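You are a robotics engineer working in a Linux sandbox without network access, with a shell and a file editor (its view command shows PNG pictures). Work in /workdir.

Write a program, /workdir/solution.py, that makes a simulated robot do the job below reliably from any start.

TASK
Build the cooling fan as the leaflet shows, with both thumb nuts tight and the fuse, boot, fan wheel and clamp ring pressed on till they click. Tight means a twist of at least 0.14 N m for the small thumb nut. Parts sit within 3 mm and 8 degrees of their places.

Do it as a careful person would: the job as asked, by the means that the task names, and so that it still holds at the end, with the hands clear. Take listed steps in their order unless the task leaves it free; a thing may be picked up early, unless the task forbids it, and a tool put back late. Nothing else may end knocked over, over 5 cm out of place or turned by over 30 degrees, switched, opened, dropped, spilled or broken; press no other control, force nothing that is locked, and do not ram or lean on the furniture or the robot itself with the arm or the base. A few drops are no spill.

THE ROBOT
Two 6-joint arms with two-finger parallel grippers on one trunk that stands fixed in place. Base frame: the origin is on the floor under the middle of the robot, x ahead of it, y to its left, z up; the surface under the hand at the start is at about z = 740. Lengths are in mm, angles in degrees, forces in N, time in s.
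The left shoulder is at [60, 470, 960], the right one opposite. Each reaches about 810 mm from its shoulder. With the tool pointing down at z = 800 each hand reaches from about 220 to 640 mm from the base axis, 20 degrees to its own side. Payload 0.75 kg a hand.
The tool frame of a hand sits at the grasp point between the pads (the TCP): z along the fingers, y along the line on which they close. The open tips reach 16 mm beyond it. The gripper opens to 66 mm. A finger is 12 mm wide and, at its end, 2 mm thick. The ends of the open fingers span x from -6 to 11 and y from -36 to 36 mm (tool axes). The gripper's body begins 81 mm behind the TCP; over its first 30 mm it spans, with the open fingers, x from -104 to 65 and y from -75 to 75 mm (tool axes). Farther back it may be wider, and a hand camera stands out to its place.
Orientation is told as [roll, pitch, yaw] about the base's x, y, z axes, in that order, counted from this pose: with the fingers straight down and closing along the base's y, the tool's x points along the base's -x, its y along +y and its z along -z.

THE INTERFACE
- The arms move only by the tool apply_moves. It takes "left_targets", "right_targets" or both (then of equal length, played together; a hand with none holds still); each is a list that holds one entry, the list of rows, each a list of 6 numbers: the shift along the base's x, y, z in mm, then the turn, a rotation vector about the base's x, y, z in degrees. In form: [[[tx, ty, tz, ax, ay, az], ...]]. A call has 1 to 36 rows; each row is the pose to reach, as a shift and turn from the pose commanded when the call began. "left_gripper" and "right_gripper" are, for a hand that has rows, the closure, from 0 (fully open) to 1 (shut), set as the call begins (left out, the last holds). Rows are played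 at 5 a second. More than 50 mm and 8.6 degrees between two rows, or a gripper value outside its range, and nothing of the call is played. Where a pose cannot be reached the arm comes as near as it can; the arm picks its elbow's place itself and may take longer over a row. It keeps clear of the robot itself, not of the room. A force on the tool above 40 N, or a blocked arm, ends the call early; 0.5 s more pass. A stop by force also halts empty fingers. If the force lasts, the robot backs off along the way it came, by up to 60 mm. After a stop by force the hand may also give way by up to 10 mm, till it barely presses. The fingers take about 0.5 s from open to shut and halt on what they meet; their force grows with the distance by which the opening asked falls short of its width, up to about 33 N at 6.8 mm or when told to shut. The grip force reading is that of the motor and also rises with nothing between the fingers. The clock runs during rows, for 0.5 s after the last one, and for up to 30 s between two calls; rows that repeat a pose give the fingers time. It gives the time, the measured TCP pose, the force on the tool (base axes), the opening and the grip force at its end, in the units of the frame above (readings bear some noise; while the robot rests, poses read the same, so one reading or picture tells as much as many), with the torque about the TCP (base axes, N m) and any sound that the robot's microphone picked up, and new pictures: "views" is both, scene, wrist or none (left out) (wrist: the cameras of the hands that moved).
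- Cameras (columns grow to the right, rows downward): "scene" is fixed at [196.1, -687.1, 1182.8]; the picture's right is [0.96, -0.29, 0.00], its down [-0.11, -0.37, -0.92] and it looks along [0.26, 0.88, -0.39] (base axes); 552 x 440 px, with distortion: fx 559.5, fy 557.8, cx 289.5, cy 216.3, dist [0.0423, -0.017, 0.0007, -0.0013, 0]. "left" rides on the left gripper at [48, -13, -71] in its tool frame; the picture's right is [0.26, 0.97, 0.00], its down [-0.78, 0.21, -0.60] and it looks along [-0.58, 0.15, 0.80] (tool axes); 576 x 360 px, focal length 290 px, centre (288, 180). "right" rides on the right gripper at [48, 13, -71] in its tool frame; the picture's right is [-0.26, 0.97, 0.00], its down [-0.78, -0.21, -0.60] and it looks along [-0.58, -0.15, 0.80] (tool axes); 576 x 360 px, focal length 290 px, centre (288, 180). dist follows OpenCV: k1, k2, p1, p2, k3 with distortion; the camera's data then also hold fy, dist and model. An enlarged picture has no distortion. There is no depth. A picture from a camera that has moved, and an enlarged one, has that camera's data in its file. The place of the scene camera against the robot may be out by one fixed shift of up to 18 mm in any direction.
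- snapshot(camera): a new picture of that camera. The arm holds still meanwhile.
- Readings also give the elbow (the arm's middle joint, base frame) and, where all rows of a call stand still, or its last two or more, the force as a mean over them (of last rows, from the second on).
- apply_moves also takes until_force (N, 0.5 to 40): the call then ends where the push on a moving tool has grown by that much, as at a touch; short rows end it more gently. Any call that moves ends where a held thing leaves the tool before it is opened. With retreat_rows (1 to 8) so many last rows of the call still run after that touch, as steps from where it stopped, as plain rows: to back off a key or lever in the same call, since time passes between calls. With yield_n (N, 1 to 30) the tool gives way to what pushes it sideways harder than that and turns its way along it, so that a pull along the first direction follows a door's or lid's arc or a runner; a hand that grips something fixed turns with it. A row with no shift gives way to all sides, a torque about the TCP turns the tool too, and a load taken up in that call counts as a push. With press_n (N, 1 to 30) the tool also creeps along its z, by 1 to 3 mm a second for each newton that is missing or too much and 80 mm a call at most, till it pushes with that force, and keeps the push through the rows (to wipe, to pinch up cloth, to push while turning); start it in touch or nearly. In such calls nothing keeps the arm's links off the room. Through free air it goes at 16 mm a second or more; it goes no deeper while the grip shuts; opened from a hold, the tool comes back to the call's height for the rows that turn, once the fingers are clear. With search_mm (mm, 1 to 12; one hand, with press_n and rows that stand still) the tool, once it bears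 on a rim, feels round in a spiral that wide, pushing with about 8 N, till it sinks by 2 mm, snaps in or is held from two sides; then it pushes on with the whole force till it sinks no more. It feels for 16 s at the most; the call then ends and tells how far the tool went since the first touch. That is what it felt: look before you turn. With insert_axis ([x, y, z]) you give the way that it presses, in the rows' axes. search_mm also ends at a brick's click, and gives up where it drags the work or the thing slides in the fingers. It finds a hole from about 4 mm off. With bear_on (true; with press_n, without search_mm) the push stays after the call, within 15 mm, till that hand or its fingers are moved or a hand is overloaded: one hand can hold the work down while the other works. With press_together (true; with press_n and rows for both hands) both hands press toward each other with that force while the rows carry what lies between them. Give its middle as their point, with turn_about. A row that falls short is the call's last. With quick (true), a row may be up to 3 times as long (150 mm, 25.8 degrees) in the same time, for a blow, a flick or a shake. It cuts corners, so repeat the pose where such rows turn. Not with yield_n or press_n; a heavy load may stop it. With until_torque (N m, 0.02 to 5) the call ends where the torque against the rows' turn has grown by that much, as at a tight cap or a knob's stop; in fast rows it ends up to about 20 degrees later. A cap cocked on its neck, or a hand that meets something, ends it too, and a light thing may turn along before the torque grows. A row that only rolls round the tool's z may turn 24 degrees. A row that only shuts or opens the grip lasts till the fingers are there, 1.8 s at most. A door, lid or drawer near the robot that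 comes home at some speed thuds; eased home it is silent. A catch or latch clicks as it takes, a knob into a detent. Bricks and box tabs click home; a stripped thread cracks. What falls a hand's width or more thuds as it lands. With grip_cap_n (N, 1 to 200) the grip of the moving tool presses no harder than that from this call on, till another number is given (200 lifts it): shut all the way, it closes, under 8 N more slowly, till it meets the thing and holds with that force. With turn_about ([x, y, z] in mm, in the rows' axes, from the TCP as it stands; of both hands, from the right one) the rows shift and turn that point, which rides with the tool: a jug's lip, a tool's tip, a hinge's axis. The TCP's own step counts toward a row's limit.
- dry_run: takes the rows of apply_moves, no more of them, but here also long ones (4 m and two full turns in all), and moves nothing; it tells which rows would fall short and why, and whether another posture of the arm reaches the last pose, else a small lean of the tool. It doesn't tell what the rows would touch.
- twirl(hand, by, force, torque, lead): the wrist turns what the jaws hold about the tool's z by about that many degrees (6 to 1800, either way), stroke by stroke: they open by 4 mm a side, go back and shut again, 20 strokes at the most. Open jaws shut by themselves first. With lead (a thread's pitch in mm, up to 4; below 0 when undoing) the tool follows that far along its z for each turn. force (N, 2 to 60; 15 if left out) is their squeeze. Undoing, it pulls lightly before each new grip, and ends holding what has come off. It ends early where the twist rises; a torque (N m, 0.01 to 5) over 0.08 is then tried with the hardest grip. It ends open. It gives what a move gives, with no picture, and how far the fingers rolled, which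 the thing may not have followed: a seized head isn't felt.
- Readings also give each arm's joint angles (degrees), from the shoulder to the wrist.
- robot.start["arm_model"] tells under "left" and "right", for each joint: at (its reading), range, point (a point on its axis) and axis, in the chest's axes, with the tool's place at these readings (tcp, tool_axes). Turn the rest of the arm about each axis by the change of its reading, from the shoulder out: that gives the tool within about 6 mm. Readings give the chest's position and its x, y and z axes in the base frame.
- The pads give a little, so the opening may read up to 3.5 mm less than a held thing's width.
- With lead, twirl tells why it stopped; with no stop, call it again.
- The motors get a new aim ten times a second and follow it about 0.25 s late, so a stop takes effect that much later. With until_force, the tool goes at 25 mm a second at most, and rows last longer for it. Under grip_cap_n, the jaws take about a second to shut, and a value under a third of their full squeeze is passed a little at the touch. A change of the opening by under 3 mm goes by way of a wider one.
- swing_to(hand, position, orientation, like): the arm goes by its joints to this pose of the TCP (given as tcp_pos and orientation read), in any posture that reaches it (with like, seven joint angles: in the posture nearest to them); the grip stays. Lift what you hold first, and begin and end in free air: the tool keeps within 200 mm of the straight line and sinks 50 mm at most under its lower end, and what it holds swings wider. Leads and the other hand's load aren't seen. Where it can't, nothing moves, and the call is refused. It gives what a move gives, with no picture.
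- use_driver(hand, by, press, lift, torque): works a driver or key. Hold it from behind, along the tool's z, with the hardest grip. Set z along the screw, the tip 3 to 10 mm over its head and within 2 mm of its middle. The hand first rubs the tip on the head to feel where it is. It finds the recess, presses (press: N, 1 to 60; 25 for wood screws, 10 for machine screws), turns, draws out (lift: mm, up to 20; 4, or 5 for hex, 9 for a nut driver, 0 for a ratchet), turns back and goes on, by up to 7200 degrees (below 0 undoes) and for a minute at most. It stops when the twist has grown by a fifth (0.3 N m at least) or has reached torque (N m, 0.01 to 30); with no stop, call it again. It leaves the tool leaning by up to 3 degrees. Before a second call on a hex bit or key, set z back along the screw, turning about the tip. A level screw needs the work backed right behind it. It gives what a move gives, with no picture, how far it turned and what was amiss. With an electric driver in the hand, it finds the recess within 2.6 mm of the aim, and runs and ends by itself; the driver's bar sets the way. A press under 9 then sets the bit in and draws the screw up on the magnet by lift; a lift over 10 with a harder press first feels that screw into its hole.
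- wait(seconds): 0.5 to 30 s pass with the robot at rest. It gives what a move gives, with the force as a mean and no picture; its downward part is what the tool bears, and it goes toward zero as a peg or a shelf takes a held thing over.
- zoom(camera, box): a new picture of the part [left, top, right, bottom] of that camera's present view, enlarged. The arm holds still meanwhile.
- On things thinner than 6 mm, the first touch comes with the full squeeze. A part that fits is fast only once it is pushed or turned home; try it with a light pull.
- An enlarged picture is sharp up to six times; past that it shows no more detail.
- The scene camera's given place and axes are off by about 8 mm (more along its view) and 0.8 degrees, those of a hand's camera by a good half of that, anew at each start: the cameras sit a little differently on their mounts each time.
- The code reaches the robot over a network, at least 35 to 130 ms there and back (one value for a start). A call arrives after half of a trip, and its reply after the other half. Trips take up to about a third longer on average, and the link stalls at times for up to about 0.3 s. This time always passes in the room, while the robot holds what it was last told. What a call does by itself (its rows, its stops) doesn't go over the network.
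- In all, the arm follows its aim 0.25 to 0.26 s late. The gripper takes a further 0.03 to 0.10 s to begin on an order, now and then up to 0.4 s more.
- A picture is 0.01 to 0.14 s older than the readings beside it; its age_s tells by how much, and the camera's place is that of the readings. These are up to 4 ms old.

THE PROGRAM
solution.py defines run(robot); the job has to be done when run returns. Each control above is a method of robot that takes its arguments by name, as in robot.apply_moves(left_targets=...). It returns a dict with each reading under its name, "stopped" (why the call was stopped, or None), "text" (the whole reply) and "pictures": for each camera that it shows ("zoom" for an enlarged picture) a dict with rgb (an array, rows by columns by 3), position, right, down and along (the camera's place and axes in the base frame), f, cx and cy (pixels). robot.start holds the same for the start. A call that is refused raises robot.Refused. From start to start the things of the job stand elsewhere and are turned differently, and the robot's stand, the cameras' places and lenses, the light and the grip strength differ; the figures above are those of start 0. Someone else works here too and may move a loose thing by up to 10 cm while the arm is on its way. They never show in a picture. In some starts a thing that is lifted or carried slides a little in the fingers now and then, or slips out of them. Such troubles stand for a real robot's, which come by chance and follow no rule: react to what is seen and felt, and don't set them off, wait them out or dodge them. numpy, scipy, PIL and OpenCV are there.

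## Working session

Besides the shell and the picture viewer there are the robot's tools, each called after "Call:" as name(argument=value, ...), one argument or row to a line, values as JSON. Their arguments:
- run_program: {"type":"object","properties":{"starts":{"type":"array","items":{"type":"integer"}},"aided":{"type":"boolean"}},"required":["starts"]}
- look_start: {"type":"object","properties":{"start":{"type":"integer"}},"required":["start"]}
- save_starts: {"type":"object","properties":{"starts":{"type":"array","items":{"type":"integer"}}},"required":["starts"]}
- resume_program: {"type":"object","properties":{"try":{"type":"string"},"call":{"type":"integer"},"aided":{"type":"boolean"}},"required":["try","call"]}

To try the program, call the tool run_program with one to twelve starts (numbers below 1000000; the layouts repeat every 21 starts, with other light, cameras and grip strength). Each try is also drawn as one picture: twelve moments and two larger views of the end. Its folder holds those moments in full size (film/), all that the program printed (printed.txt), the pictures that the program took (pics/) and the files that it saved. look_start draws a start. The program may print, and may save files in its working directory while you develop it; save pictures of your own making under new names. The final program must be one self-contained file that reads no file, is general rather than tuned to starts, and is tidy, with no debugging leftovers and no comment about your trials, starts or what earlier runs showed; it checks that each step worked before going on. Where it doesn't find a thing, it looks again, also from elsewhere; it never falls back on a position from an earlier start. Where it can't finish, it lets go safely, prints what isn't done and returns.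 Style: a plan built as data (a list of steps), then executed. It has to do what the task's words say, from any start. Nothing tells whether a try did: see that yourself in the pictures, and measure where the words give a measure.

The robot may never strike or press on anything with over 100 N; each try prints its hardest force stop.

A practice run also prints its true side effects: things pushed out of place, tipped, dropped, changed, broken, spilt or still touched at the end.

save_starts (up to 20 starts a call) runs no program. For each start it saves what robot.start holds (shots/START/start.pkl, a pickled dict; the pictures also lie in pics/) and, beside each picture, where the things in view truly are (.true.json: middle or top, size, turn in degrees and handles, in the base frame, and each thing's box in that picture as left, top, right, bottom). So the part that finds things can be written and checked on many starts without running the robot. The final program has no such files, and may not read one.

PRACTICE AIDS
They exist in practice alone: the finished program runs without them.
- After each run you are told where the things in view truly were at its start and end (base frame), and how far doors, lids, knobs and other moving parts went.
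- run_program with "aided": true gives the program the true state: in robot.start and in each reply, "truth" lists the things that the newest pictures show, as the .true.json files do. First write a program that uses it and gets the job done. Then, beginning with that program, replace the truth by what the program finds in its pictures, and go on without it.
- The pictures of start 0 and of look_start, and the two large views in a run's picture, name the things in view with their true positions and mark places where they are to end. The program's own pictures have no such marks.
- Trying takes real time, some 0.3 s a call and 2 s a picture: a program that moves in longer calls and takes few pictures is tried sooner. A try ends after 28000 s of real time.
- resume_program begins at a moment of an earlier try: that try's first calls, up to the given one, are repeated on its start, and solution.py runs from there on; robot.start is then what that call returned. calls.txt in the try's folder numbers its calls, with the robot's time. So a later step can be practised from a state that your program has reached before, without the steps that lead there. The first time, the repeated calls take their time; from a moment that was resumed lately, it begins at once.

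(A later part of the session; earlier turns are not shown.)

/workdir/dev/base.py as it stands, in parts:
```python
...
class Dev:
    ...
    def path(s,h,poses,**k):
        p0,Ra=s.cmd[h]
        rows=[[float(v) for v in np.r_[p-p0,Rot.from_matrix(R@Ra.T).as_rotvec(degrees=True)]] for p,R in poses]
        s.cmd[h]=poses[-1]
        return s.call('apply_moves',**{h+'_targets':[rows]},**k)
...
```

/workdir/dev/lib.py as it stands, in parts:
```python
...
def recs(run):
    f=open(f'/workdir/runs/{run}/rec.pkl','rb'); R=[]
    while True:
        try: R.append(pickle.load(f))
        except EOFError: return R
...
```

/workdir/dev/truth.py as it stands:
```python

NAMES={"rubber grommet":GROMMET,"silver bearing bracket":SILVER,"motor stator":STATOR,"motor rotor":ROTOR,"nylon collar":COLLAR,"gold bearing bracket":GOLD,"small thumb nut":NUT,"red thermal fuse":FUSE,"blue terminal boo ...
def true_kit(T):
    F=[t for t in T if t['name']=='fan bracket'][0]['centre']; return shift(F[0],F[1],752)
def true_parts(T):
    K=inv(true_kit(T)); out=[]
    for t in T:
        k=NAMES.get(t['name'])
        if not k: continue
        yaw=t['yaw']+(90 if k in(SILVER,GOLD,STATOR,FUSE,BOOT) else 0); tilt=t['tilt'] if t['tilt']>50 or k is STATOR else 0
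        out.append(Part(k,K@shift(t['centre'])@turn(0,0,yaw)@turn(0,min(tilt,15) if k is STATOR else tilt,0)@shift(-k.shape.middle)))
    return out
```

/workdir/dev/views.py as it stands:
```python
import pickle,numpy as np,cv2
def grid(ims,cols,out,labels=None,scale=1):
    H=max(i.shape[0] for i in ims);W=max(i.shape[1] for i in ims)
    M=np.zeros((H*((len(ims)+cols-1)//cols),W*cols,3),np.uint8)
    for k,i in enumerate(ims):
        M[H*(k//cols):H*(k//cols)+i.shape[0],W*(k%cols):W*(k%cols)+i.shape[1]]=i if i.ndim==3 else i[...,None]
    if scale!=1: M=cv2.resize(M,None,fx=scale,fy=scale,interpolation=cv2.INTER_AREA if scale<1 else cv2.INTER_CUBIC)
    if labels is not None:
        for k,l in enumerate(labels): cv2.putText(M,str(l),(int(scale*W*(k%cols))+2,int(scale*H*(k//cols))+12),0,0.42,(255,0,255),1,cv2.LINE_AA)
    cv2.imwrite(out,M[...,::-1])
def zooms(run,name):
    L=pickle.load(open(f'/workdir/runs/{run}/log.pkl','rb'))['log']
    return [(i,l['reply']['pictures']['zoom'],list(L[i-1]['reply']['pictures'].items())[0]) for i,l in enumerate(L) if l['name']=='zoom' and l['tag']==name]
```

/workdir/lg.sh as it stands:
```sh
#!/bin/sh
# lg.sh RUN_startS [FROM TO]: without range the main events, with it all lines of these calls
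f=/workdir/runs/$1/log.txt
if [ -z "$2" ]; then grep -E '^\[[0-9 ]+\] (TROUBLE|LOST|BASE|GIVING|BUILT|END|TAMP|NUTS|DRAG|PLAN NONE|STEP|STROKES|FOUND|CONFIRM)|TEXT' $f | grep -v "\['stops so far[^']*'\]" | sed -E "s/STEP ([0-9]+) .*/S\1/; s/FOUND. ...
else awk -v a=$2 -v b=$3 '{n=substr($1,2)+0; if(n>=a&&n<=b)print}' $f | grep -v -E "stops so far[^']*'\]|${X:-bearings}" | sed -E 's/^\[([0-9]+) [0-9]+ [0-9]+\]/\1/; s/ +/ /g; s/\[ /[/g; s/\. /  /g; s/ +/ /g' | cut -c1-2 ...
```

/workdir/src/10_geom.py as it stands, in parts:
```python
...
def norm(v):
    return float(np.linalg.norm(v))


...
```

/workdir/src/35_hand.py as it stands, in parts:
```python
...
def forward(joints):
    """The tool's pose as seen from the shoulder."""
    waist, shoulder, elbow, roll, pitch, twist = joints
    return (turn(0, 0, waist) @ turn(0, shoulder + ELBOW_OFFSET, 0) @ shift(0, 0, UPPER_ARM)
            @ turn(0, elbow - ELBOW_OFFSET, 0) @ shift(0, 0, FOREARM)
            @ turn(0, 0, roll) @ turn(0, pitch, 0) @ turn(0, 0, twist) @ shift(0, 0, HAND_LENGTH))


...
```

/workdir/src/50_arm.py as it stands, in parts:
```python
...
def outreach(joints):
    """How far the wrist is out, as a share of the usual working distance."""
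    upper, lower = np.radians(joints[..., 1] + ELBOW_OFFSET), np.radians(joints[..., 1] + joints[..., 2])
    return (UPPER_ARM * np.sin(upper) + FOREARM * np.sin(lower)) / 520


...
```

```bash
cd /workdir; X='bearings' N=60 ./lg.sh 038_start32 1200 1240 | cut -c1-170; cat src/50_arm.py
```

```text
1200 edge [-10.6 0.2 130.8] [0.3 0.1 -0.1] p0 F [-1 1 2] 18.5
1201 edge [-10.8 0.3 129.6] [0.3 0.3 0.1] p0 F [1 0 1] 18.5
1202 edge [-10.7 0.2 125.9] [0.4 0.4 0.1] p0 F [-2 1 3] 18.5
1203 edge [-10.5 0.3 124 ] [0.2 0.4 0.3] p0 F [1 -1 2] 18.5
1207 refit o134 clamp ring sc 0.72 sh 0.92 gr 0.7 [-10.6 0.2 123.5] tilt 1 [-0.1 1.1] yaw -57.7 moved [-0.2 0.1 0.4 -1.1 -0.4 0 ] TRUE d[1 0 0.] T1 Y-3 z[123 133.]
1208 edge [-10.1 0.4 123 ] [-1.2 -0.3 0.1] p0 F [-2 1 3] 18.5
1209 TEXT apply_moves ['heard: snap']
1209 edge [-10.5 0.3 122.1] [-1.1 -0.3 0 ] p0 F [-3 4 6] 18.5
1210 edge [-10.5 0.3 122.1] [-1.1 -0.3 0 ] p0 F [-4 3 6] 18.5
1211 edge [-10.6 0 122.1] [-1.1 -0.4 -0.2] p0 F [-1 2 6] 18.5
1212 wiggle [-10.4 -0.1 121.9] p3 F [4 -4 7] 18.5
1214 TEXT apply_moves ['heard: pop']
1214 grip 25.5 -> 25.3 0.0 moved [-0.5 -0.9 0.4 -0.3 -0 -0.3]
1215 glide [-23.6 19 178.4] miss [-2 -0.6 -1.4 0.2 0.1 -0.1] F [5 -4 -2.]
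1216 CHECKPOINT 16
1220 refit o135 clamp ring sc 0.79 sh 1.00 gr 0.9 [-10.8 0.1 122 ] tilt 2 [-0.7 -1.6] yaw -56.2 moved [-0 -0.3 -0 1.6 -0.7 -0 ] TRUE d[1 0 -1.] T0 Y-3 z[122 131.]
1220 check_seat -> 0.30243840680891765
1220 TAMP left az -39 lean 25
1221 travel left [-46 43 50 1 64 -5.] True
1225 refit o136 clamp ring sc 0.77 sh 1.00 gr 0.8 [-10.8 0.2 121.5] tilt 2 [1.5 -0.8] yaw -60.0 moved [-0 -0.2 -0.5 0.8 1.5 0 ] TRUE d[1 0 -1.] T0 Y-3 z[122 131.]
1225 check_seat -> -0.18523753406121557
1226 glide [-10.7 0.3 154.3] miss [-2.1 0 -0.7 0.2 0.1 0 ] F [-5 4 2.]
1227 edge [-10.3 -1.4 133.2] [0.2 0.1 0 ] p0 F [-8 9 -1] 35.4
1228 edge [-10.8 0.5 132.8] [0.6 0.4 0.2] p0 F [-6 6 -1] 35.4
1229 grip 15.0 -> 14.5 0.1 moved [0.7 1.9 -1.4 0.5 -0 0.4]
1230 edge [-9.7 -0.6 131.9] [0.3 0.2 -0.1] p0 F [3 -3 3] 14.5
1231 TEXT apply_moves ['heard: snap']
1231 edge [-8.8 -0.9 131.1] [-0.1 -0.1 0.2] p0 F [5 -4 9] 14.5
1232 edge [-8.8 -0.7 131.1] [-0.1 -0 0.1] p0 F [0 1 8] 14.5
1233 edge [-9.9 -0.4 131.2] [0 0.1 -0.2] p0 F [4 -5 12] 14.5
1234 edge [-9.9 -0.3 131.2] [-0.1 0.2 0.1] p2 F [5 -3 14] 14.5
1235 edge [-10.2 0.1 131.3] [0 0.3 0.1] p5 F [-2 2 15] 14.5
1236 edge [-10.1 0.5 131.2] [0.2 0.4 0 ] p8 F [-4 5 18] 14.5
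1237 glide [-9.8 0.4 153 ] miss [-1.5 2 -3.1 0.4 0.3 0.1] F [6 -6 -1.]
1238 glide [-18.1 8 190.9] miss [0.3 -0.4 -0.2 -0.1 0.2 -0.1] F [3 -1 -3.]
1239 grip 35.0 -> 34.5 0.0 moved [-0.2 -0.8 2.4 -0.1 -0.1 0 ]
1239 bed_down -> False
1240 CHECKPOINT 16
# ---------------------------------------------------------------------------
# An arm: its sag and friction, the error of its readings, its camera
# ---------------------------------------------------------------------------

JOINT_LOW = np.array([-110, -45, 27, -165, 8, -172])
JOINT_HIGH = np.array([110, 70, 160, 165, 120, 172])
# By how many degrees the joints trail their orders. The sag and a part of the friction grow with the arm's outreach.
FRICTION = np.array([0.14, 0.1, 0.2, 0.2, 0.22, 0.18])
SAG = np.array([0, 1.3, 0.5, 0, 0, 0])
FRICTION_PER_SAG = np.array([0, 0.64, 0.42, 0, 0, 0])
STIFFNESS = np.array([1.15, 3.1, 4.0, 1.2, 1.6, 0.13])
SIDEWAYS = np.array([1, 1, 0.3, 0.25, 0.25, 0.25])

# The error of the readings: joint offsets, shoulder shift, flex, tool offset, and a rest that holds only nearby.
OFFSETS, STAND, FLEX, TOOL, NEARBY = slice(0, 6), slice(6, 9), 9, slice(10, 16), slice(16, 22)
ERROR_SPREAD = np.r_[1, 0.8, 1.5, 2.5, 2.5, 2.5, 16, 16, 6, 0.8, [0.5] * 3, [0.3] * 3, [0.7] * 3, [0.2] * 3]


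class Trouble(Exception):
    """Something didn't go as planned; weight tells how much of the patience for a step that uses up."""

    def __init__(self, message, weight=1.0):
        super().__init__(message)
        self.weight = weight


class Stopped(Trouble):
    """The robot cut a move short."""


def joint_margin(joints):
    """How many degrees the joints are inside their working range."""
    return np.minimum(joints - JOINT_LOW, JOINT_HIGH - joints).min(-1)


def leaning(azimuth, lean):
    """The tool's axes with the fingers leaning from straight down toward an azimuth, closing across it."""
    return turn(0, 0, azimuth) @ turn(0, -lean, 0) @ TOOL_DOWN


def outreach(joints):
    """How far the wrist is out, as a share of the usual working distance."""
    upper, lower = np.radians(joints[..., 1] + ELBOW_OFFSET), np.radians(joints[..., 1] + joints[..., 2])
    return (UPPER_ARM * np.sin(upper) + FOREARM * np.sin(lower)) / 520


def carried(offset):
    """Turns the nudge of a pose into that of a pose which rides with it, so far off."""
    matrix = np.eye(6)
    matrix[:3, 3:] = np.radians(np.cross(np.eye(3), offset)).T
    return matrix


def line_to(start, goal, stride):
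    """Poses along the straight way, about stride mm apart and closer toward the end."""
    step = difference(goal, start)
    count = int(np.ceil(max(norm(step[:3]), 5 * norm(step[3:]), 0.1) / stride * 1.5))
    return [nudged(start, step * (1 - (1 - k / count) ** 1.5)) for k in range(1, count + 1)]


class Arm:
    def __init__(self, robot, name):
        side = 1 if name == "left" else -1
        self.robot, self.name, self.side = robot, name, side
        self.stand = shift(60, 470 * side, 960)
        self.shoulder = self.stand
        self.mount = placed(turn(0, 0, -90 - 14.8 * side) @ turn(36.63, 0, 0) @ turn(0, 0, 180), (48, -13 * side, -71))
        self.error, self.doubt = np.zeros(22), np.diag(ERROR_SPREAD ** 2.0)
        self.way, self.clicked = 0.0, False
        self.other = self.part = self.held = self.pinch = None
        self.lens = Picture(robot.start["pictures"][name], self.mount)
        self.read(robot.start)
        self.ordered = self.joints - SAG / 2
        self.order_is_known = False

    def read(self, reply):
        pose = shift(reply[f"{self.name}_tcp_pos"])
        pose[:3, :3] = Rotation.from_euler("xyz", reply[f"{self.name}_orientation"], degrees=True).as_matrix()
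        self.joints = inverse(inv(self.stand) @ pose @ TOOL_DOWN)
        self.width = float(reply[f"{self.name}_gripper_width"])
        self.force = np.array(reply[f"{self.name}_wrist_force"], float)
        self.torque = np.array(reply[f"{self.name}_torque"], float)
        self.reply = reply

    def call(self, control, **arguments):
        try:
            reply = getattr(self.robot, control)(**arguments)
        except self.robot.Refused as refusal:
            raise Trouble(f"the robot refused a move: {refusal}") from refusal
        for sound in re.findall(r"\b(snap|click|pop)\b", reply["text"]):
            self.clicked = self.other.clicked = sound != "pop"
        self.read(reply)
        self.other.read(reply)

    # Where the hand truly is

    def pose_at(self, joints, error=None):
        error = self.error if error is None else error
        true = joints + error[OFFSETS] + np.eye(6)[1] * error[FLEX] * outreach(joints)
        return nudged(shift(error[STAND]) @ self.shoulder @ forward(true) @ nudged(np.eye(4), error[TOOL]), error[NEARBY])

    def joints_for(self, poses):
        poses, nearby = np.array(poses), self.error[NEARBY]
        poses[..., :3, 3] -= nearby[:3]
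        poses[..., :3, :3] = turn(-nearby[3:])[:3, :3] @ poses[..., :3, :3]
        true = inverse(inv(shift(self.error[STAND]) @ self.shoulder) @ poses @ inv(nudged(np.eye(4), self.error[TOOL])))
        joints = true - self.error[OFFSETS]
        joints[..., 1] -= self.error[FLEX] * outreach(joints)
        return joints

    @property
    def pose(self):
        return self.pose_at(self.joints)

    def shape(self, width=None):
        return hand_shape(round(self.width if width is None else width, 1), self.side)

    def balls(self, joints=None):
        """Balls (x, y, z, radius) that enclose the hand, the forearm and the load."""
        joints = self.joints if joints is None else joints
        pose = self.pose_at(joints)
        upper = self.shoulder @ turn(0, 0, joints[0]) @ turn(0, joints[1] + ELBOW_OFFSET, 0)
        forearm = np.linspace(apply(pose, -HAND_LENGTH * UP), apply(upper, UPPER_ARM * UP), 6)[1:]
        balls = [np.c_[apply(pose, HAND_BALLS[:, :3]), HAND_BALLS[:, 3]], np.c_[forearm, [52] * 5]]
        if self.part:
            balls.append([*apply(pose @ self.held, self.part.shape.middle), self.part.shape.radius])
        return np.vstack(balls)

    def error_rates(self):
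        here = self.pose
        return np.array([difference(self.pose_at(self.joints, self.error + step), here)
                         for step in 0.01 * np.eye(len(self.error))]).T / 0.01

    def scene_doubt(self):
        """The covariance of the kit's pose as the hand's camera sees it."""
        rates, to_kit = self.error_rates(), carried(-self.pose[:3, 3])
        return to_kit @ (rates @ self.doubt @ rates.T + np.linalg.inv(sureness(0.2, 0.05))) @ to_kit.T

    def learn(self, seen, noise):
        """Take in that the hand was seen at a pose, with that covariance."""
        before = self.error
        for _ in range(2):
            rates = self.error_rates()
            gain = self.doubt @ rates.T @ np.linalg.inv(rates @ self.doubt @ rates.T + noise)
            self.error = before + gain @ (difference(seen, self.pose) + rates @ (self.error - before))
        self.doubt = self.doubt - gain @ rates @ self.doubt
        self.doubt = (self.doubt + self.doubt.T) / 2

    def forget(self, travel):
        self.way += travel
        keep = np.ones(len(self.error))
        keep[NEARBY] = np.exp(-travel / 150)
        self.error = self.error * keep
        self.doubt = self.doubt * np.outer(keep, keep) + np.diag((1 - keep ** 2 + 3e-7 * travel) * ERROR_SPREAD ** 2)

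    # Seeing

    def screens(self, camera):
        return [(fingers(round(self.width, 1)), camera @ inv(self.mount)), (self.other.shape(), self.other.pose)]

    def picture(self, raw):
        return Picture(raw, self.pose @ self.mount, self.screens(self.pose @ self.mount))

    def snapshot(self):
        self.way = 0.0
        return self.picture(self.robot.snapshot(camera=self.name)["pictures"][self.name])

    def view_from(self, pose, width):
        """What the camera would take in from a pose of the hand."""
        view = copy.copy(self.lens)
        view.camera, view.screens = pose @ self.mount, [(fingers(round(width, 1)), pose)]
        return view

    def zoom(self, points, margin):
        """An enlarged picture of some points, with a margin in mm."""
        view = self.view_from(self.pose, self.width)
        pixels = np.clip(view.project(points), 0, view.size)
        wanted = np.ptp(pixels, axis=0) + 2 * margin * view.scale(np.mean(points, 0))
        size = view.size * np.clip(np.ceil(72 * max(wanted / view.size)), 12, 60) / 72
        corner = np.clip((pixels.min(0) + pixels.max(0) - size) / 2, 0, view.size - size).round()
        box = np.r_[corner, corner + size].round().astype(int).tolist()
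        return self.picture(self.robot.zoom(camera=self.name, box=box)["pictures"]["zoom"])

    def mosaic(self, wide):
        """A wide picture in three times the detail, put together from enlarged ones that are brought to its exposure."""
        step, tiles = wide.size // 3, []
        for top, left in itertools.product(range(0, wide.size[1], step[1]), range(0, wide.size[0], step[0])):
            right, bottom = (step + (left, top)).tolist()
            tile = self.robot.zoom(camera=self.name, box=[left, top, right, bottom])["pictures"]["zoom"]["rgb"]
            small, coarse = cv2.resize(tile, step, interpolation=cv2.INTER_AREA), wide.rgb[top:bottom, left:right]
            unclipped = small.max(2) < 245
            gain = (coarse[unclipped].sum(0) + 1.0) / (small[unclipped].sum(0) + 1.0)
            tiles.append(np.where(tile < 245, np.minimum(tile * gain, 255), cv2.resize(coarse, wide.size)))
        cx, cy = 3 * (wide.centre + 0.5)
        rgb = np.vstack([np.hstack(tiles[first:first + 3]) for first in (0, 3, 6)])
        return Picture({"rgb": rgb, "f": 3 * wide.focal, "cx": cx, "cy": cy}, wide.camera, wide.screens)

    def find_mount(self, raws):
        """See from the open fingers in some pictures how the camera sits on the hand."""
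        shape, steps = fingers(round(self.width, 1)), []
        for picture in (Picture(raw, self.mount) for raw in raws):
            starts = slide(shape, [shift(self.mount[:3, 2] * depth) for depth in range(-18, 19, 3)], picture, 10, 0.8)
            fit = best_fit(refine(shape, pose, [picture], sureness(4, 0.3), 1.5, anchor=np.eye(4)) for _, pose in starts[:2])
            steps.append((*difference(fit.pose, np.eye(4)), fit.score ** 12))
        steps = np.array(steps)
        self.mount = inv(nudged(np.eye(4), np.average(steps[:, :6], 0, steps[:, 6] + 1e-30))) @ self.mount

    # Moving

    def send(self, orders, width=None, **options):
        """Order a row of joint angles, and an opening."""
        if width is not None:
            options[f"{self.name}_gripper"] = float(np.clip(1 - width / FULL_WIDTH, 0, 1))
        rows, last = [], self.ordered
        for order in np.clip(orders, JOINT_LOW - 5, JOINT_HIGH + 3):
            step = difference(forward(order), forward(last))
            count = int(max(norm(step[:3]) / 46, norm(step[3:]) / 8.2) / (3 if options.get("quick") else 1)) + 1
            rows += list(np.linspace(last, order, count + 1)[1:])
            last = order
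        for first in range(0, len(rows), 36):
            origin, before, batch = forward(self.ordered), forward(self.joints), rows[first:first + 36]
            options[f"{self.name}_targets"] = [[difference(forward(row), origin).tolist() for row in batch]]
            self.call("apply_moves", **options)
            self.ordered = batch[-1]
            self.forget(norm(difference(forward(self.joints), before) * (1, 1, 1, 3, 3, 3)) + 1)
            if self.reply["stopped"] or "out of reach" in self.reply["text"]:
                self.ordered, self.order_is_known = self.joints - SAG / 4, False
                raise Stopped(f"the {self.name} arm was stopped: {self.reply['stopped'] or 'out of reach'}")

    def strain(self, point, force, joints=None):
        """By how much the orders must lead for a frame on the tool to push with a force."""
        rates = joint_rates(self.joints if joints is None else joints, point)[:3]
        return np.degrees(force) / 1000 @ self.shoulder[:3, :3] @ rates / STIFFNESS

    def drag(self, joints):
        """How far the joints sag in a posture, and how much farther friction lets them trail either way."""
        sag = SAG * outreach(joints)
        if self.part and self.part.kind.weight:
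            sag = sag + self.strain(self.held, -self.part.kind.weight * UP, joints)
        return sag, FRICTION + FRICTION_PER_SAG * abs(sag)

    def follow(self, path, width=None, touching=False, strain=0.0, **options):
        """Lead the joints along a path, with each order ahead of its joint by the friction.

        Orders count from the ones before, so a miss in free air is taken as a sign of where they have got to.
        """
        last, orders = self.joints, []
        slack = self.ordered + self.drag(last)[0] - last
        for joints in np.array(path) + strain:
            sag, friction = self.drag(joints)
            slack, way = np.clip(slack, -1.3 * friction, 1.3 * friction), np.sign(joints - last)
            slack += way * np.maximum(friction - way * slack, 0) * np.clip(abs(joints - last) / 0.08, 0, 0.95)
            orders.append(joints - sag + slack)
            last = joints
        self.send(orders, width, **options)
        if not touching:
            self.ordered = self.ordered + 0.35 * np.clip(self.joints - last - slack + np.clip(slack, -friction, friction), -0.8, 0.8)

    def glide(self, goal, stride=12.0, width=None, touching=False):
        self.follow(self.joints_for(line_to(self.pose, goal, stride)), width, touching)

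    def edge_toward(self, goal, point, weights, touching=False, push=0.0):
        """One fine step of a frame that rides with the tool. Joints move only where that is worth their friction."""
        miss = difference(goal, self.pose @ point) * weights
        rates = np.kron(np.eye(2), self.shoulder[:3, :3]) @ joint_rates(self.joints, point) * np.c_[weights]
        sag, friction = self.drag(self.joints)
        slack, steps = np.clip(self.ordered + sag - self.joints, -friction, friction), []
        for moving in itertools.product((0, 1), repeat=6):
            used = rates * moving
            step = np.linalg.solve(used.T @ used + 0.02 * np.eye(6), used.T @ miss)
            scatter = (0.02 + 0.1 * abs(np.sign(step) * friction - slack)) * np.linalg.norm(used, axis=0)
            steps.append((norm(miss - used @ step) ** 2 + norm(scatter) ** 2, step))
        self.follow([self.joints + min(steps[1:], key=lambda entry: entry[0])[1]], None, touching, self.strain(point, -push * UP))

    def settle(self, goal, point, within, tries=4, weights=SIDEWAYS):
        """Bring a frame that rides with the tool to the goal. Gives the weighted miss."""
        for attempt in range(tries + 1):
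            miss = norm(difference(goal, self.pose @ point) * weights)
            if miss < within or attempt == tries:
                return miss
            self.edge_toward(goal, point, weights)

    def grip(self, width, **options):
        """Set the opening and leave the orders as they are."""
        self.send([self.ordered], width, **options)

    def swing_to(self, joints):
        """Go through free air to joint angles, by a move that also fixes what is ordered."""
        pose = self.stand @ forward(joints)
        orientation = Rotation.from_matrix((pose @ TOOL_DOWN)[:3, :3]).as_euler("xyz", degrees=True)
        self.call("swing_to", hand=self.name, position=pose[:3, 3].tolist(), orientation=orientation.tolist(),
                  like=self.reply[f"{self.name}_joint angles"])
        self.ordered, self.order_is_known = joints, True
        self.forget(100)
```

```bash
cd /workdir; ls runs/038_start2/film; sed -n 498,540p runs/038_start2/calls.txt | cut -c1-200; cd dev; OMP_NUM_THREADS=1 python - <<'EOF'
from lib import *
R=recs('038_start2')
for r in R:
    if 488<=r['n']<=537 and r['arm']=='right': print(r['n'],'q0',r['q0'].round(1),'o1-q1',(r['o1']-r['q1']).round(1),'F',r['F'].round(),'T',r['T'].round(2))
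EOF
```

```text
00_0s.png
01_49s.png
02_123s.png
03_196s.png
04_305s.png
05_473s.png
06_651s.png
07_846s.png
08_1042s.png
09_1256s.png
10_1527s.png
11_1828s.png
498 494.2 s apply_moves
499 496.0 s apply_moves
500 497.3 s apply_moves
501 498.5 s apply_moves
502 499.4 s apply_moves
503 500.8 s apply_moves
504 501.9 s wait
505 501.9 s snapshot
506 502.0 s zoom
507 503.4 s wait
508 505.2 s apply_moves
509 506.8 s wait
510 508.2 s apply_moves
511 509.6 s apply_moves
512 511.1 s apply_moves
513 512.5 s apply_moves
514 513.4 s apply_moves
515 514.8 s apply_moves
516 516.2 s apply_moves
517 517.6 s apply_moves
518 518.5 s swing_to
519 519.6 s wait
520 521.7 s apply_moves
521 523.3 s wait
522 524.6 s apply_moves
523 526.0 s apply_moves
524 527.4 s apply_moves
525 528.8 s apply_moves
526 529.7 s swing_to
527 530.8 s wait
528 532.9 s apply_moves
529 534.5 s wait
530 535.3 s swing_to
531 536.4 s wait
532 538.5 s apply_moves
533 540.1 s wait
534 541.0 s swing_to
535 542.0 s wait
536 550.0 s apply_moves
537 552.9 s apply_moves
538 553.9 s wait
539 554.0 s snapshot
540 554.1 s zoom
489 q0 [  8.2 -25.9 118.8  -0.3  70.    0.4] o1-q1 [ 0.1 -0.3 -1.2 -0.  -0.2  0.2] F [-5. -7.  3.] T [-0.07 -0.01  0.08]
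493 q0 [ 53.8  55.4  61.9  57.5  32.9 -79.7] o1-q1 [ 0.3 -0.6 -0.7  0.1 -0.4 -0.1] F [-5. -7.  3.] T [-0.03  0.08  0.1 ]
496 q0 [ 54.2  60.1  57.2  56.6  32.3 -78.7] o1-q1 [ 0.1 -0.4 -0.8  0.8 -0.3 -0.6] F [-5. -7.  4.] T [-0.04  0.06  0.14]
497 q0 [ 54.7  62.3  55.2  56.6  31.8 -78.7] o1-q1 [ 0.1 -0.4 -0.8 -0.1 -0.2  0.2] F [-3. -5.  4.] T [-0.06  0.03  0.14]
500 q0 [ 54.7  62.9  55.2  59.8  31.  -81.2] o1-q1 [ 0.1 -4.1 -0.5 -0.2  0.2  0.7] F [ 10.  14. -13.] T [ 0.08  0.01 -0.03]
501 q0 [ 54.7  62.4  55.8  58.7  31.3 -80.3] o1-q1 [-0.  -5.7 -1.7 -0.3  0.1  0.6] F [  9.  14. -18.] T [ 0.   -0.09 -0.08]
502 q0 [ 54.7  62.4  55.   60.3  30.7 -81.4] o1-q1 [-0.  -6.2 -0.4 -0.8  0.4  1.5] F [ 19.  28. -19.] T [ 0.18 -0.15  0.01]
509 q0 [ 54.6  62.   54.3  51.5  34.8 -71.9] o1-q1 [-0.  -4.7 -0.  -0.9  0.5  1.1] F [ 16.  22. -16.] T [ 0.14 -0.17 -0.12]
510 q0 [ 54.6  61.9  54.6  51.3  35.  -71.4] o1-q1 [-0.  -4.9 -0.1 -1.   0.7  1.2] F [ 20.  26. -16.] T [ 0.14 -0.2  -0.09]
511 q0 [ 54.6  61.7  54.9  51.1  35.  -70.9] o1-q1 [-0.  -4.6 -0.4 -0.5  0.3  0.7] F [ 15.  20. -17.] T [ 0.13 -0.17 -0.12]
512 q0 [ 54.6  61.1  55.7  50.4  35.6 -69.9] o1-q1 [ 0.  -4.9  0.  -0.1  0.2  0.2] F [ 18.  26. -19.] T [ 0.16 -0.24 -0.06]
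514 q0 [ 54.5  60.7  55.9  48.9  36.5 -68.1] o1-q1 [ 0.  -4.5  0.  -0.2  0.3  0.2] F [ 14.  19. -16.] T [ 0.03 -0.08 -0.12]
515 q0 [ 54.5  60.5  55.9  47.8  37.  -66.6] o1-q1 [-0.  -5.   0.  -0.6  0.3  1.1] F [ 16.  23. -18.] T [ 0.18 -0.15 -0.09]
516 q0 [ 54.5  60.4  56.   47.3  37.7 -66.1] o1-q1 [ 0.  -4.9  0.  -0.3  0.2  0.7] F [ 18.  25. -16.] T [ 0.13 -0.2  -0.08]
521 q0 [ 54.6  59.6  52.4  37.5  47.  -54.3] o1-q1 [-0.  -4.1 -0.4 -0.1  0.2  0.1] F [ 11.  16. -14.] T [-0.06  0.12  0.08]
522 q0 [ 54.6  59.2  52.6  36.8  48.  -52.8] o1-q1 [-0.  -4.9 -0.2 -0.2 -0.1  0.1] F [ 10.  13. -16.] T [ 0.13 -0.06 -0.1 ]
523 q0 [ 54.6  59.2  51.8  36.2  49.5 -51.3] o1-q1 [-0.  -4.8 -0.6 -0.1  0.1  0.3] F [ 11.  15. -16.] T [ 0.15 -0.05 -0.13]
524 q0 [ 54.6  59.2  51.3  35.6  50.8 -50.1] o1-q1 [-0.  -4.7 -1.1 -0.2  0.5  0.3] F [ 12.  17. -16.] T [ 0.1  -0.04 -0.04]
535 q0 [ 54.6  58.7  40.3  24.7  74.1 -32.1] o1-q1 [-0.2 -0.7 -1.5 -0.3 -0.3  0. ] F [-9. -9. -2.] T [ 0.    0.1  -0.05]
```

View /workdir/runs/038_start2/film.png

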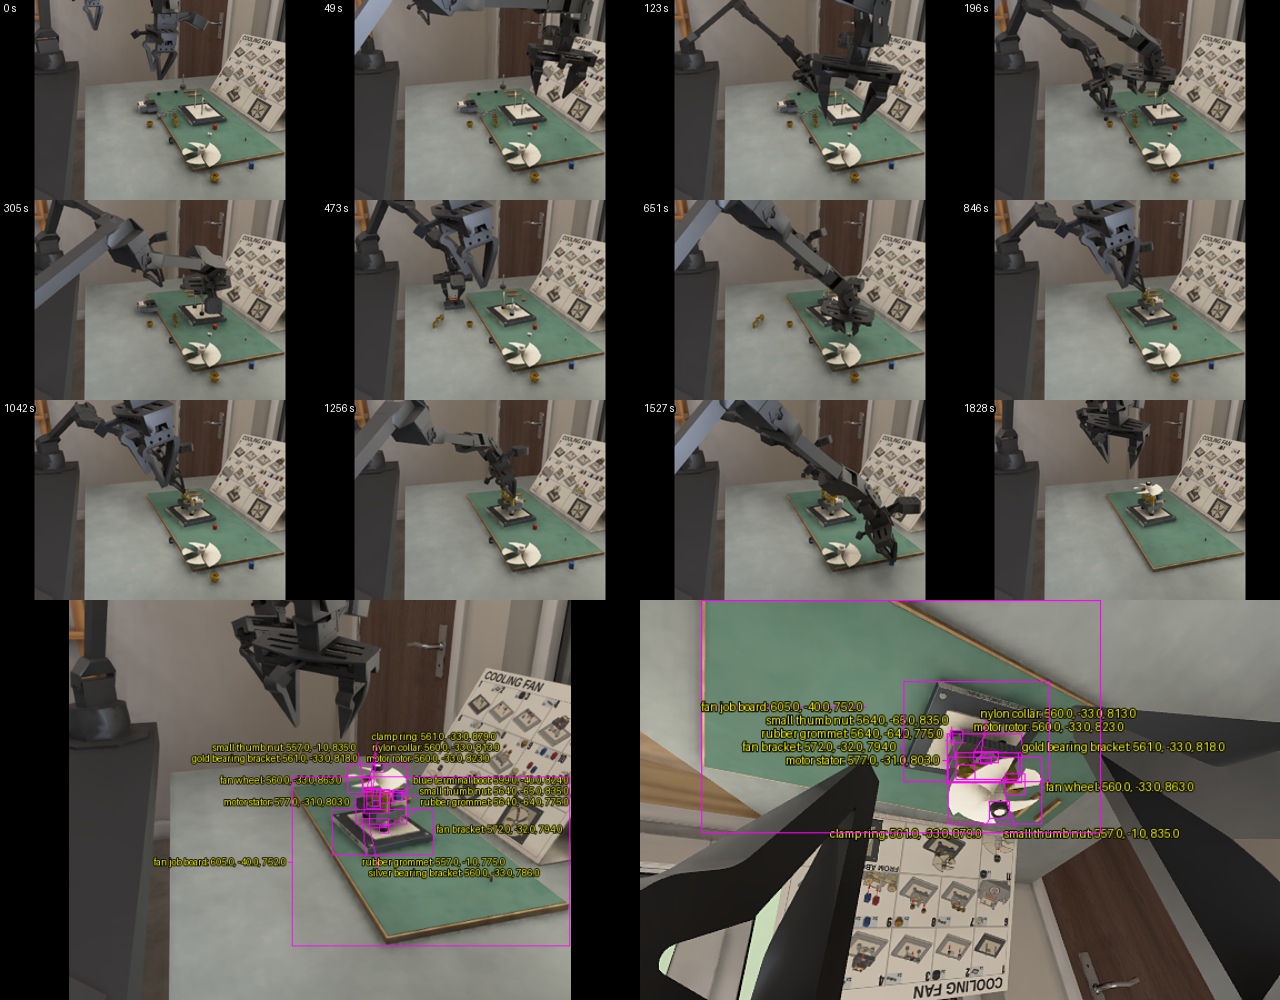

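```bash
cd /workdir; cat src/65_plan.py; grep -n "weight" src/30_parts.py; cd dev; OMP_NUM_THREADS=1 python - <<'EOF'
from lib import *
import glob,os
rows=[]
for d in sorted(glob.glob('/workdir/runs/0[2-3]*')):
    try: R=recs(os.path.basename(d))
    except Exception as e: continue
    for r in R:
        if r.get('part')=='stator' and r['path'][-1][1]<r['q0'][1]-0.8:
            q=r['q1']; P=forward(q)[:3,3]
            rows.append((round(float(outreach(q)),3),round(norm(P[:2])),os.path.basename(d),r['n'],r['arm'],round(float(r['o1'][1]-q[1]),1),round(float(r['path'][-1][1]-q[1]),1),round(float(q[1]-r['q0'][1]),1)))
for x in sorted(rows)[-45:]: print(*x)
EOF
```

```text
# ---------------------------------------------------------------------------
# Choosing arms and holds, with stops on the table where a part has to be turned or handed over
# ---------------------------------------------------------------------------

HOVER = 42.0
STOP_COST = 9.0


@dataclass
class Hold:
    """The pose of the tool in a part's frame."""
    pose: np.ndarray
    pinch: Pinch


@dataclass
class Move:
    """An arm takes a part at start and leaves it at end, which is its seat or a stop on the way."""
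    arm: Arm
    hold: Hold
    start: np.ndarray
    end: np.ndarray
    opening: float
    is_last: bool
    let_go: float


@dataclass
class Step:
    """A step of the plan; its action is called till it tells that the step is done.

    A part goes down past some heights over its seat at which it may catch, pushed with up to force.
    It may slide the last mm by itself, or it may have to click.
    """
    task: str
    action: callable
    kind: Kind = None
    seat: np.ndarray = None
    gates: tuple = ()
    force: float = 0.0
    slides: float = 0.0
    clicks: bool = False
    optional: bool = False


@functools.lru_cache(maxsize=None)
def holds_of(kind):
    return [Hold(shift(pinch.point) @ turn(pinch.roll, 0, 0) @ leaning(azimuth, lean) @ shift(pinch.offset) @ inv(PADS), pinch)
            for pinch in kind.pinches for azimuth in pinch.azimuths for lean in range(-175, 181, 5)]


def backed(tool, distance):
    """Tool poses drawn back, halfway between straight up and along the fingers."""
    tool = np.array(tool)
    tool[..., :3, 3] += unit(UP - tool[..., :3, 2]) * distance
    return tool


def posture_cost(arm, tools):
    """How awkward tool poses are for an arm; infinite where they are out of its range."""
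    joints = arm.joints_for(tools)
    margin = joint_margin(joints)
    cost = (np.maximum(18 - margin, 0) / 9) ** 2 + (np.maximum(55 - joints[..., 2], 0) / 18) ** 2
    cost += (joints[..., 3] / 90) ** 2 + (joints[..., 5] / 150) ** 2
    lean = np.degrees(np.arccos(np.clip(-tools[..., 2, 2], -1, 1)))
    cost += (lean / 42) ** 3 + (np.degrees(tools[..., 2, 1]) / 15) ** 2
    return np.where(margin > 2, cost, np.inf)


def crowding(room):
    return np.inf if room < 0.3 else max(4 - room, 0) ** 2 / 2


def hand_gaps(arm, width, tools, cloud):
    return np.min([gap(arm.shape(min(width, FULL_WIDTH)), tool, cloud) for tool in tools], 0)


@functools.lru_cache(maxsize=None)
def hold_cost(kind, index, side):
    """What speaks against a hold, wherever the part is."""
    hold = holds_of(kind)[index]
    cloud = apply(inv(hold.pose), kind.shape.cloud)
    if hand_shape(hold.pinch.width + 0.6, side).distance(cloud).min() < 0.1:
        return np.inf
    return hold.pinch.cost + crowding(hand_shape(hold.pinch.width + 9, side).distance(cloud).min() + 2.5)


def table_cost(arm, kind, hold, pose, cloud):
    """The cost of taking or leaving a part that rests at a pose, and the opening to do it with."""
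    tools = [backed(pose @ hold.pose, distance) for distance in (0, 5, 12, 25, HOVER)]
    options, trunk = [], min(trunk_gap(arm, joints) for joints in arm.joints_for(tools)) / 3 + 4
    if pose[2, 3] > 60 and gap(arm.shape(hold.pinch.width), tools[0], cloud)[1] < 0.2:
        return np.inf, 0
    for spare in (14, 8):
        floor, room = hand_gaps(arm, hold.pinch.width + spare, tools, cloud)
        own = hand_gaps(arm, hold.pinch.width + spare, tools[1:3], apply(pose, kind.shape.cloud))[1]
        body = apply(tools[0], arm.shape().cloud[arm.shape().cloud[:, 2] < -30])
        room = min(room, trunk, own + 1, floor + 3, (body[:, 2] - ground(body, 5)).min() - 4)
        options.append((crowding(room) + (14 - spare) / 4, hold.pinch.width + spare))
        if options[0][0] < 1.5:
            break
    return min(options)


def seat_cost(arm, hold, seat, step, cloud):
    """The cost of lowering a part, letting go and drawing back, and how far above its seat to let go."""
    width, options = hold.pinch.width, [(np.inf, 0)]
    heights = np.arange(0, step.gates[0] + 9, 4.0)
    rooms = np.minimum.accumulate([min(gap(arm.shape(width), shift(0, 0, z) @ seat @ hold.pose, cloud)) for z in heights[::-1]])
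    for z, room in zip(heights, rooms[::-1]):
        early = z * (2 if step.clicks else 0.25)
        if z <= step.slides and early + crowding(room + 1) < min(options)[0]:
            away = [backed(shift(0, 0, z) @ seat @ hold.pose, distance) for distance in (0, 6, 14, 26, HOVER)]
            options.append((early + crowding(min(room, *hand_gaps(arm, width + 4, away, cloud) + 1) + 1), z))
    return min(options)


def free_spots(world, part):
    """Some places on the bench with room for a part."""
    others, radius = world.obstacles(part), part.shape.radius
    others = others[others[:, 2] > ground(others) + 1][::4, :2]
    spots = np.array([(x, y, 0) for x in range(-300, 81, 20) for y in range(-380, 381, 20)], float)
    spots[:, 2] = ground(spots)
    ahead, aside = apply(inv(world.robot_base), spots)[:, :2].T
    level = ground(spots, radius + 12) == ground(spots, -radius - 12)
    free = cKDTree(others).query(spots[:, :2])[0] - radius
    merit = np.where(level & (free > 12) & (ahead > 270), 2 * np.minimum(free, 60), -1e6)
    chosen = {int(np.argmax(merit - np.hypot(ahead - x, aside - y))) for x, y in ((330, 0), (420, 0), (400, 200), (400, -200))}
    return spots[sorted(chosen)]


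def stops(world, part):
    """Poses in which a part may be put down."""
    kind = part.kind
    tilts = [tilt for tilt in kind.tilts if (kind, tilt) != (ROTOR, 0)]
    return [kind.lying(spot, yaw, tilt) for spot in free_spots(world, part) for tilt in tilts
            for yaw in range(0, 360 // (kind.spins if tilt % 180 == 0 else 1), 30)]


def plan_move(world, part, step):
    """The first move of the cheapest way to bring a part to its seat; without a step, to bring it out of the way."""
    kind, holder = part.kind, world.holder(part)
    twins = kind.twins[:kind.spins] if part.has_a_top else kind.twins
    holds = holds_of(kind) + ([Hold(inv(holder.held), holder.pinch)] if holder else [])
    level = turn(0, 0, heading(part.pose[:3, 2])) @ turn(0, tilt_of(part.pose), 0)
    ends = [stop for stop in stops(world, part) if step or norm(stop[:2, 3] - part.pose[:2, 3]) > 90]
    places = np.array([kind.twin(part.pose, level), *([world.base @ step.seat] if step else []), *ends])
    grips, seat = twins[:, None] @ np.array([hold.pose for hold in holds]), 1 if step else None
    goals = [seat] if step else [index + 1 for index, end in enumerate(ends) if abs(tilt_of(end) - tilt_of(ends[0])) < 1]
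    cloud = world.obstacles(part)

    # The cost of each (place, arm, hold, twin) by reach alone; room is checked once it is on the cheapest way.
    costs, openings = np.full((len(places), 2, len(holds), len(twins)), np.inf, np.float32), {}
    for index, place in enumerate(places):
        tools = (place @ grips).swapaxes(0, 1)
        likely = (tools[..., 2, 2] < (-0.25 if index == seat else -0.5)) & (abs(tools[..., 2, 1]) < (0.75 if index == 0 else 0.25))
        tools = tools[likely]
        above = shift(0, 0, step.gates[0] + 15) @ tools if index == seat else backed(tools, HOVER)
        for number, arm in enumerate(world.arms):
            costs[index, number][likely] = np.maximum(posture_cost(arm, tools), posture_cost(arm, above))
    if holder:
        present = 0, world.arms.index(holder), len(holds) - 1, 0
        costs[0] = costs[:, 1 - present[1], -1] = np.inf
        costs[present] = openings[present] = 0
        costs[1, :, -1] += np.inf if part.needs_new_hold else 0
    cheapest = costs.min(3).reshape(len(places), -1)

    def check(index, number, hold, twin):
        arm, pose, opening = world.arms[number], places[index] @ twins[twin], 0
        cost = hold_cost(kind, hold, arm.side) if hold < len(holds_of(kind)) else 0
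        if np.isinf(cost):
            costs[:, number, hold] = np.inf
        elif index == seat:
            extra, opening = seat_cost(arm, holds[hold], pose, step, cloud)
            cost += extra
        else:
            extra, opening = table_cost(arm, kind, holds[hold], pose, cloud)
            tool = pose @ holds[hold].pose
            cost = cost / 2 + extra + sum(4 for failed in part.failed_grips if index == 0 and norm(difference(tool, failed)) < 20)
        costs[index, number, hold, twin] += cost
        cheapest[:, number * len(holds) + hold] = costs[:, number, hold].min(1)
        openings[index, number, hold, twin] = opening

    for _ in range(3000):
        way = cheapest_way(cheapest, goals)
        if not way:
            break
        keys = [(index, *divmod(choice, len(holds))) for index, choice in way]
        keys = [(*key, int(costs[key].argmin())) for key in keys]
        unchecked = [key for key in keys if key not in openings]
        if not unchecked:
            start, end = (places[index] @ twins[twin] for index, _, _, twin in keys[:2])
            return Move(world.arms[keys[0][1]], holds[keys[0][2]], start, end, openings[keys[0]], keys[1][0] == seat, openings[keys[1]])
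        for key in set(unchecked):
            check(*key)
    return None


def cheapest_way(costs, goals):
    """The (place, choice) pairs of up to four moves from place 0 to one of some goals, by costs[place, choice]."""
    reached = np.where(np.arange(len(costs)) == 0, 0, np.inf)
    trail, best, way = [], np.inf, []
    for _ in range(4):
        carrying = reached[:, None] + costs
        leaving = carrying.min(0) + costs
        trail.append((carrying.argmin(0), leaving.argmin(1)))
        reached = leaving.min(1) + STOP_COST
        place = min(goals, key=reached.__getitem__)
        if reached[place] < best:
            best, way = reached[place], []
            for sources, choices in trail[::-1]:
                choice = int(choices[place])
                way = [(int(sources[choice]), choice), (place, choice), *way]
                place = way[0][0]
        reached[[0, *goals]] = np.inf
        if best <= reached.min() + STOP_COST:
            break
    return way
138:    weight: float = 0.0
200:              (16, 35), leans=(5,), weight=2.8)
202:             weight=1.0)
0.964 511 022_start7 221 left -2.6 -0.8 -2.4
0.966 512 034_start7 343 left -2.7 -0.4 -2.7
0.968 389 035_start7 341 left -2.7 -0.0 -4.1
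0.977 385 034_start7 376 left -2.3 -0.5 -3.7
1.002 401 023_start7 245 left -2.6 -0.7 -3.2
1.024 514 020_start7 194 left -2.9 -1.1 -1.9
1.062 610 036_start1 346 left -2.9 0.6 -3.7
1.072 688 038_start2 502 right -6.2 -2.6 -0.2
1.073 689 038_start2 500 right -4.1 -0.7 -0.5
1.075 668 038_start2 516 right -4.9 -1.4 -0.2
1.075 670 038_start2 515 right -5.0 -1.5 -0.1
1.075 672 038_start2 514 right -4.5 -1.4 -0.2
1.075 677 038_start2 511 right -4.6 -1.1 -0.6
1.076 675 038_start2 512 right -4.9 -1.4 -0.2
1.078 680 038_start2 510 right -4.9 -1.4 -0.2
1.079 682 038_start2 509 right -4.7 -1.6 -0.1
1.086 681 034_start7 390 left -5.0 -2.2 -0.4
1.087 677 034_start7 436 left -3.3 -0.3 -1.1
1.09 653 038_start2 521 right -4.1 -1.0 -0.4
1.093 651 038_start2 522 right -4.9 -1.4 -0.0
1.095 650 038_start2 523 right -4.8 -1.3 -0.1
1.096 649 038_start2 524 right -4.7 -1.3 -0.1
1.105 684 034_start7 814 left -0.4 0.1 -12.1
1.113 678 034_start7 633 left -2.0 -1.0 -11.7
1.113 684 034_start7 552 left -2.5 -0.4 -5.7
1.113 684 038_start2 565 right -4.3 -0.9 -1.2
1.113 709 034_start7 695 left -3.9 -2.1 -1.0
1.116 684 034_start7 712 left -2.4 -0.3 -1.9
1.116 686 038_start2 535 right -0.7 -0.0 -2.7
1.118 703 034_start7 702 left -1.9 -1.1 -0.2
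1.12 701 034_start7 703 left -2.6 -0.7 -0.5
1.121 700 034_start7 704 left -3.7 -1.1 -0.1
1.122 709 034_start7 535 left -4.5 -2.3 -0.8
1.123 699 034_start7 705 left -4.7 -1.0 -0.1
1.124 698 034_start7 706 left -5.7 -1.0 -0.1
1.125 696 034_start7 708 left -1.7 -0.9 -0.1
1.129 703 034_start7 542 left -1.9 -1.1 -0.2
1.13 701 034_start7 543 left -3.1 -1.2 -0.0
1.131 706 034_start7 880 left -3.5 -1.9 -0.6
1.132 700 034_start7 544 left -4.2 -1.1 -0.1
1.134 699 034_start7 545 left -5.1 -0.9 -0.2
1.135 698 034_start7 546 left -6.1 -1.0 -0.0
1.142 714 034_start7 616 left -4.0 -2.0 -0.5
1.147 713 034_start7 797 left -3.1 -1.5 -0.7
1.153 630 034_start7 810 left 1.4 0.3 -1.1
```

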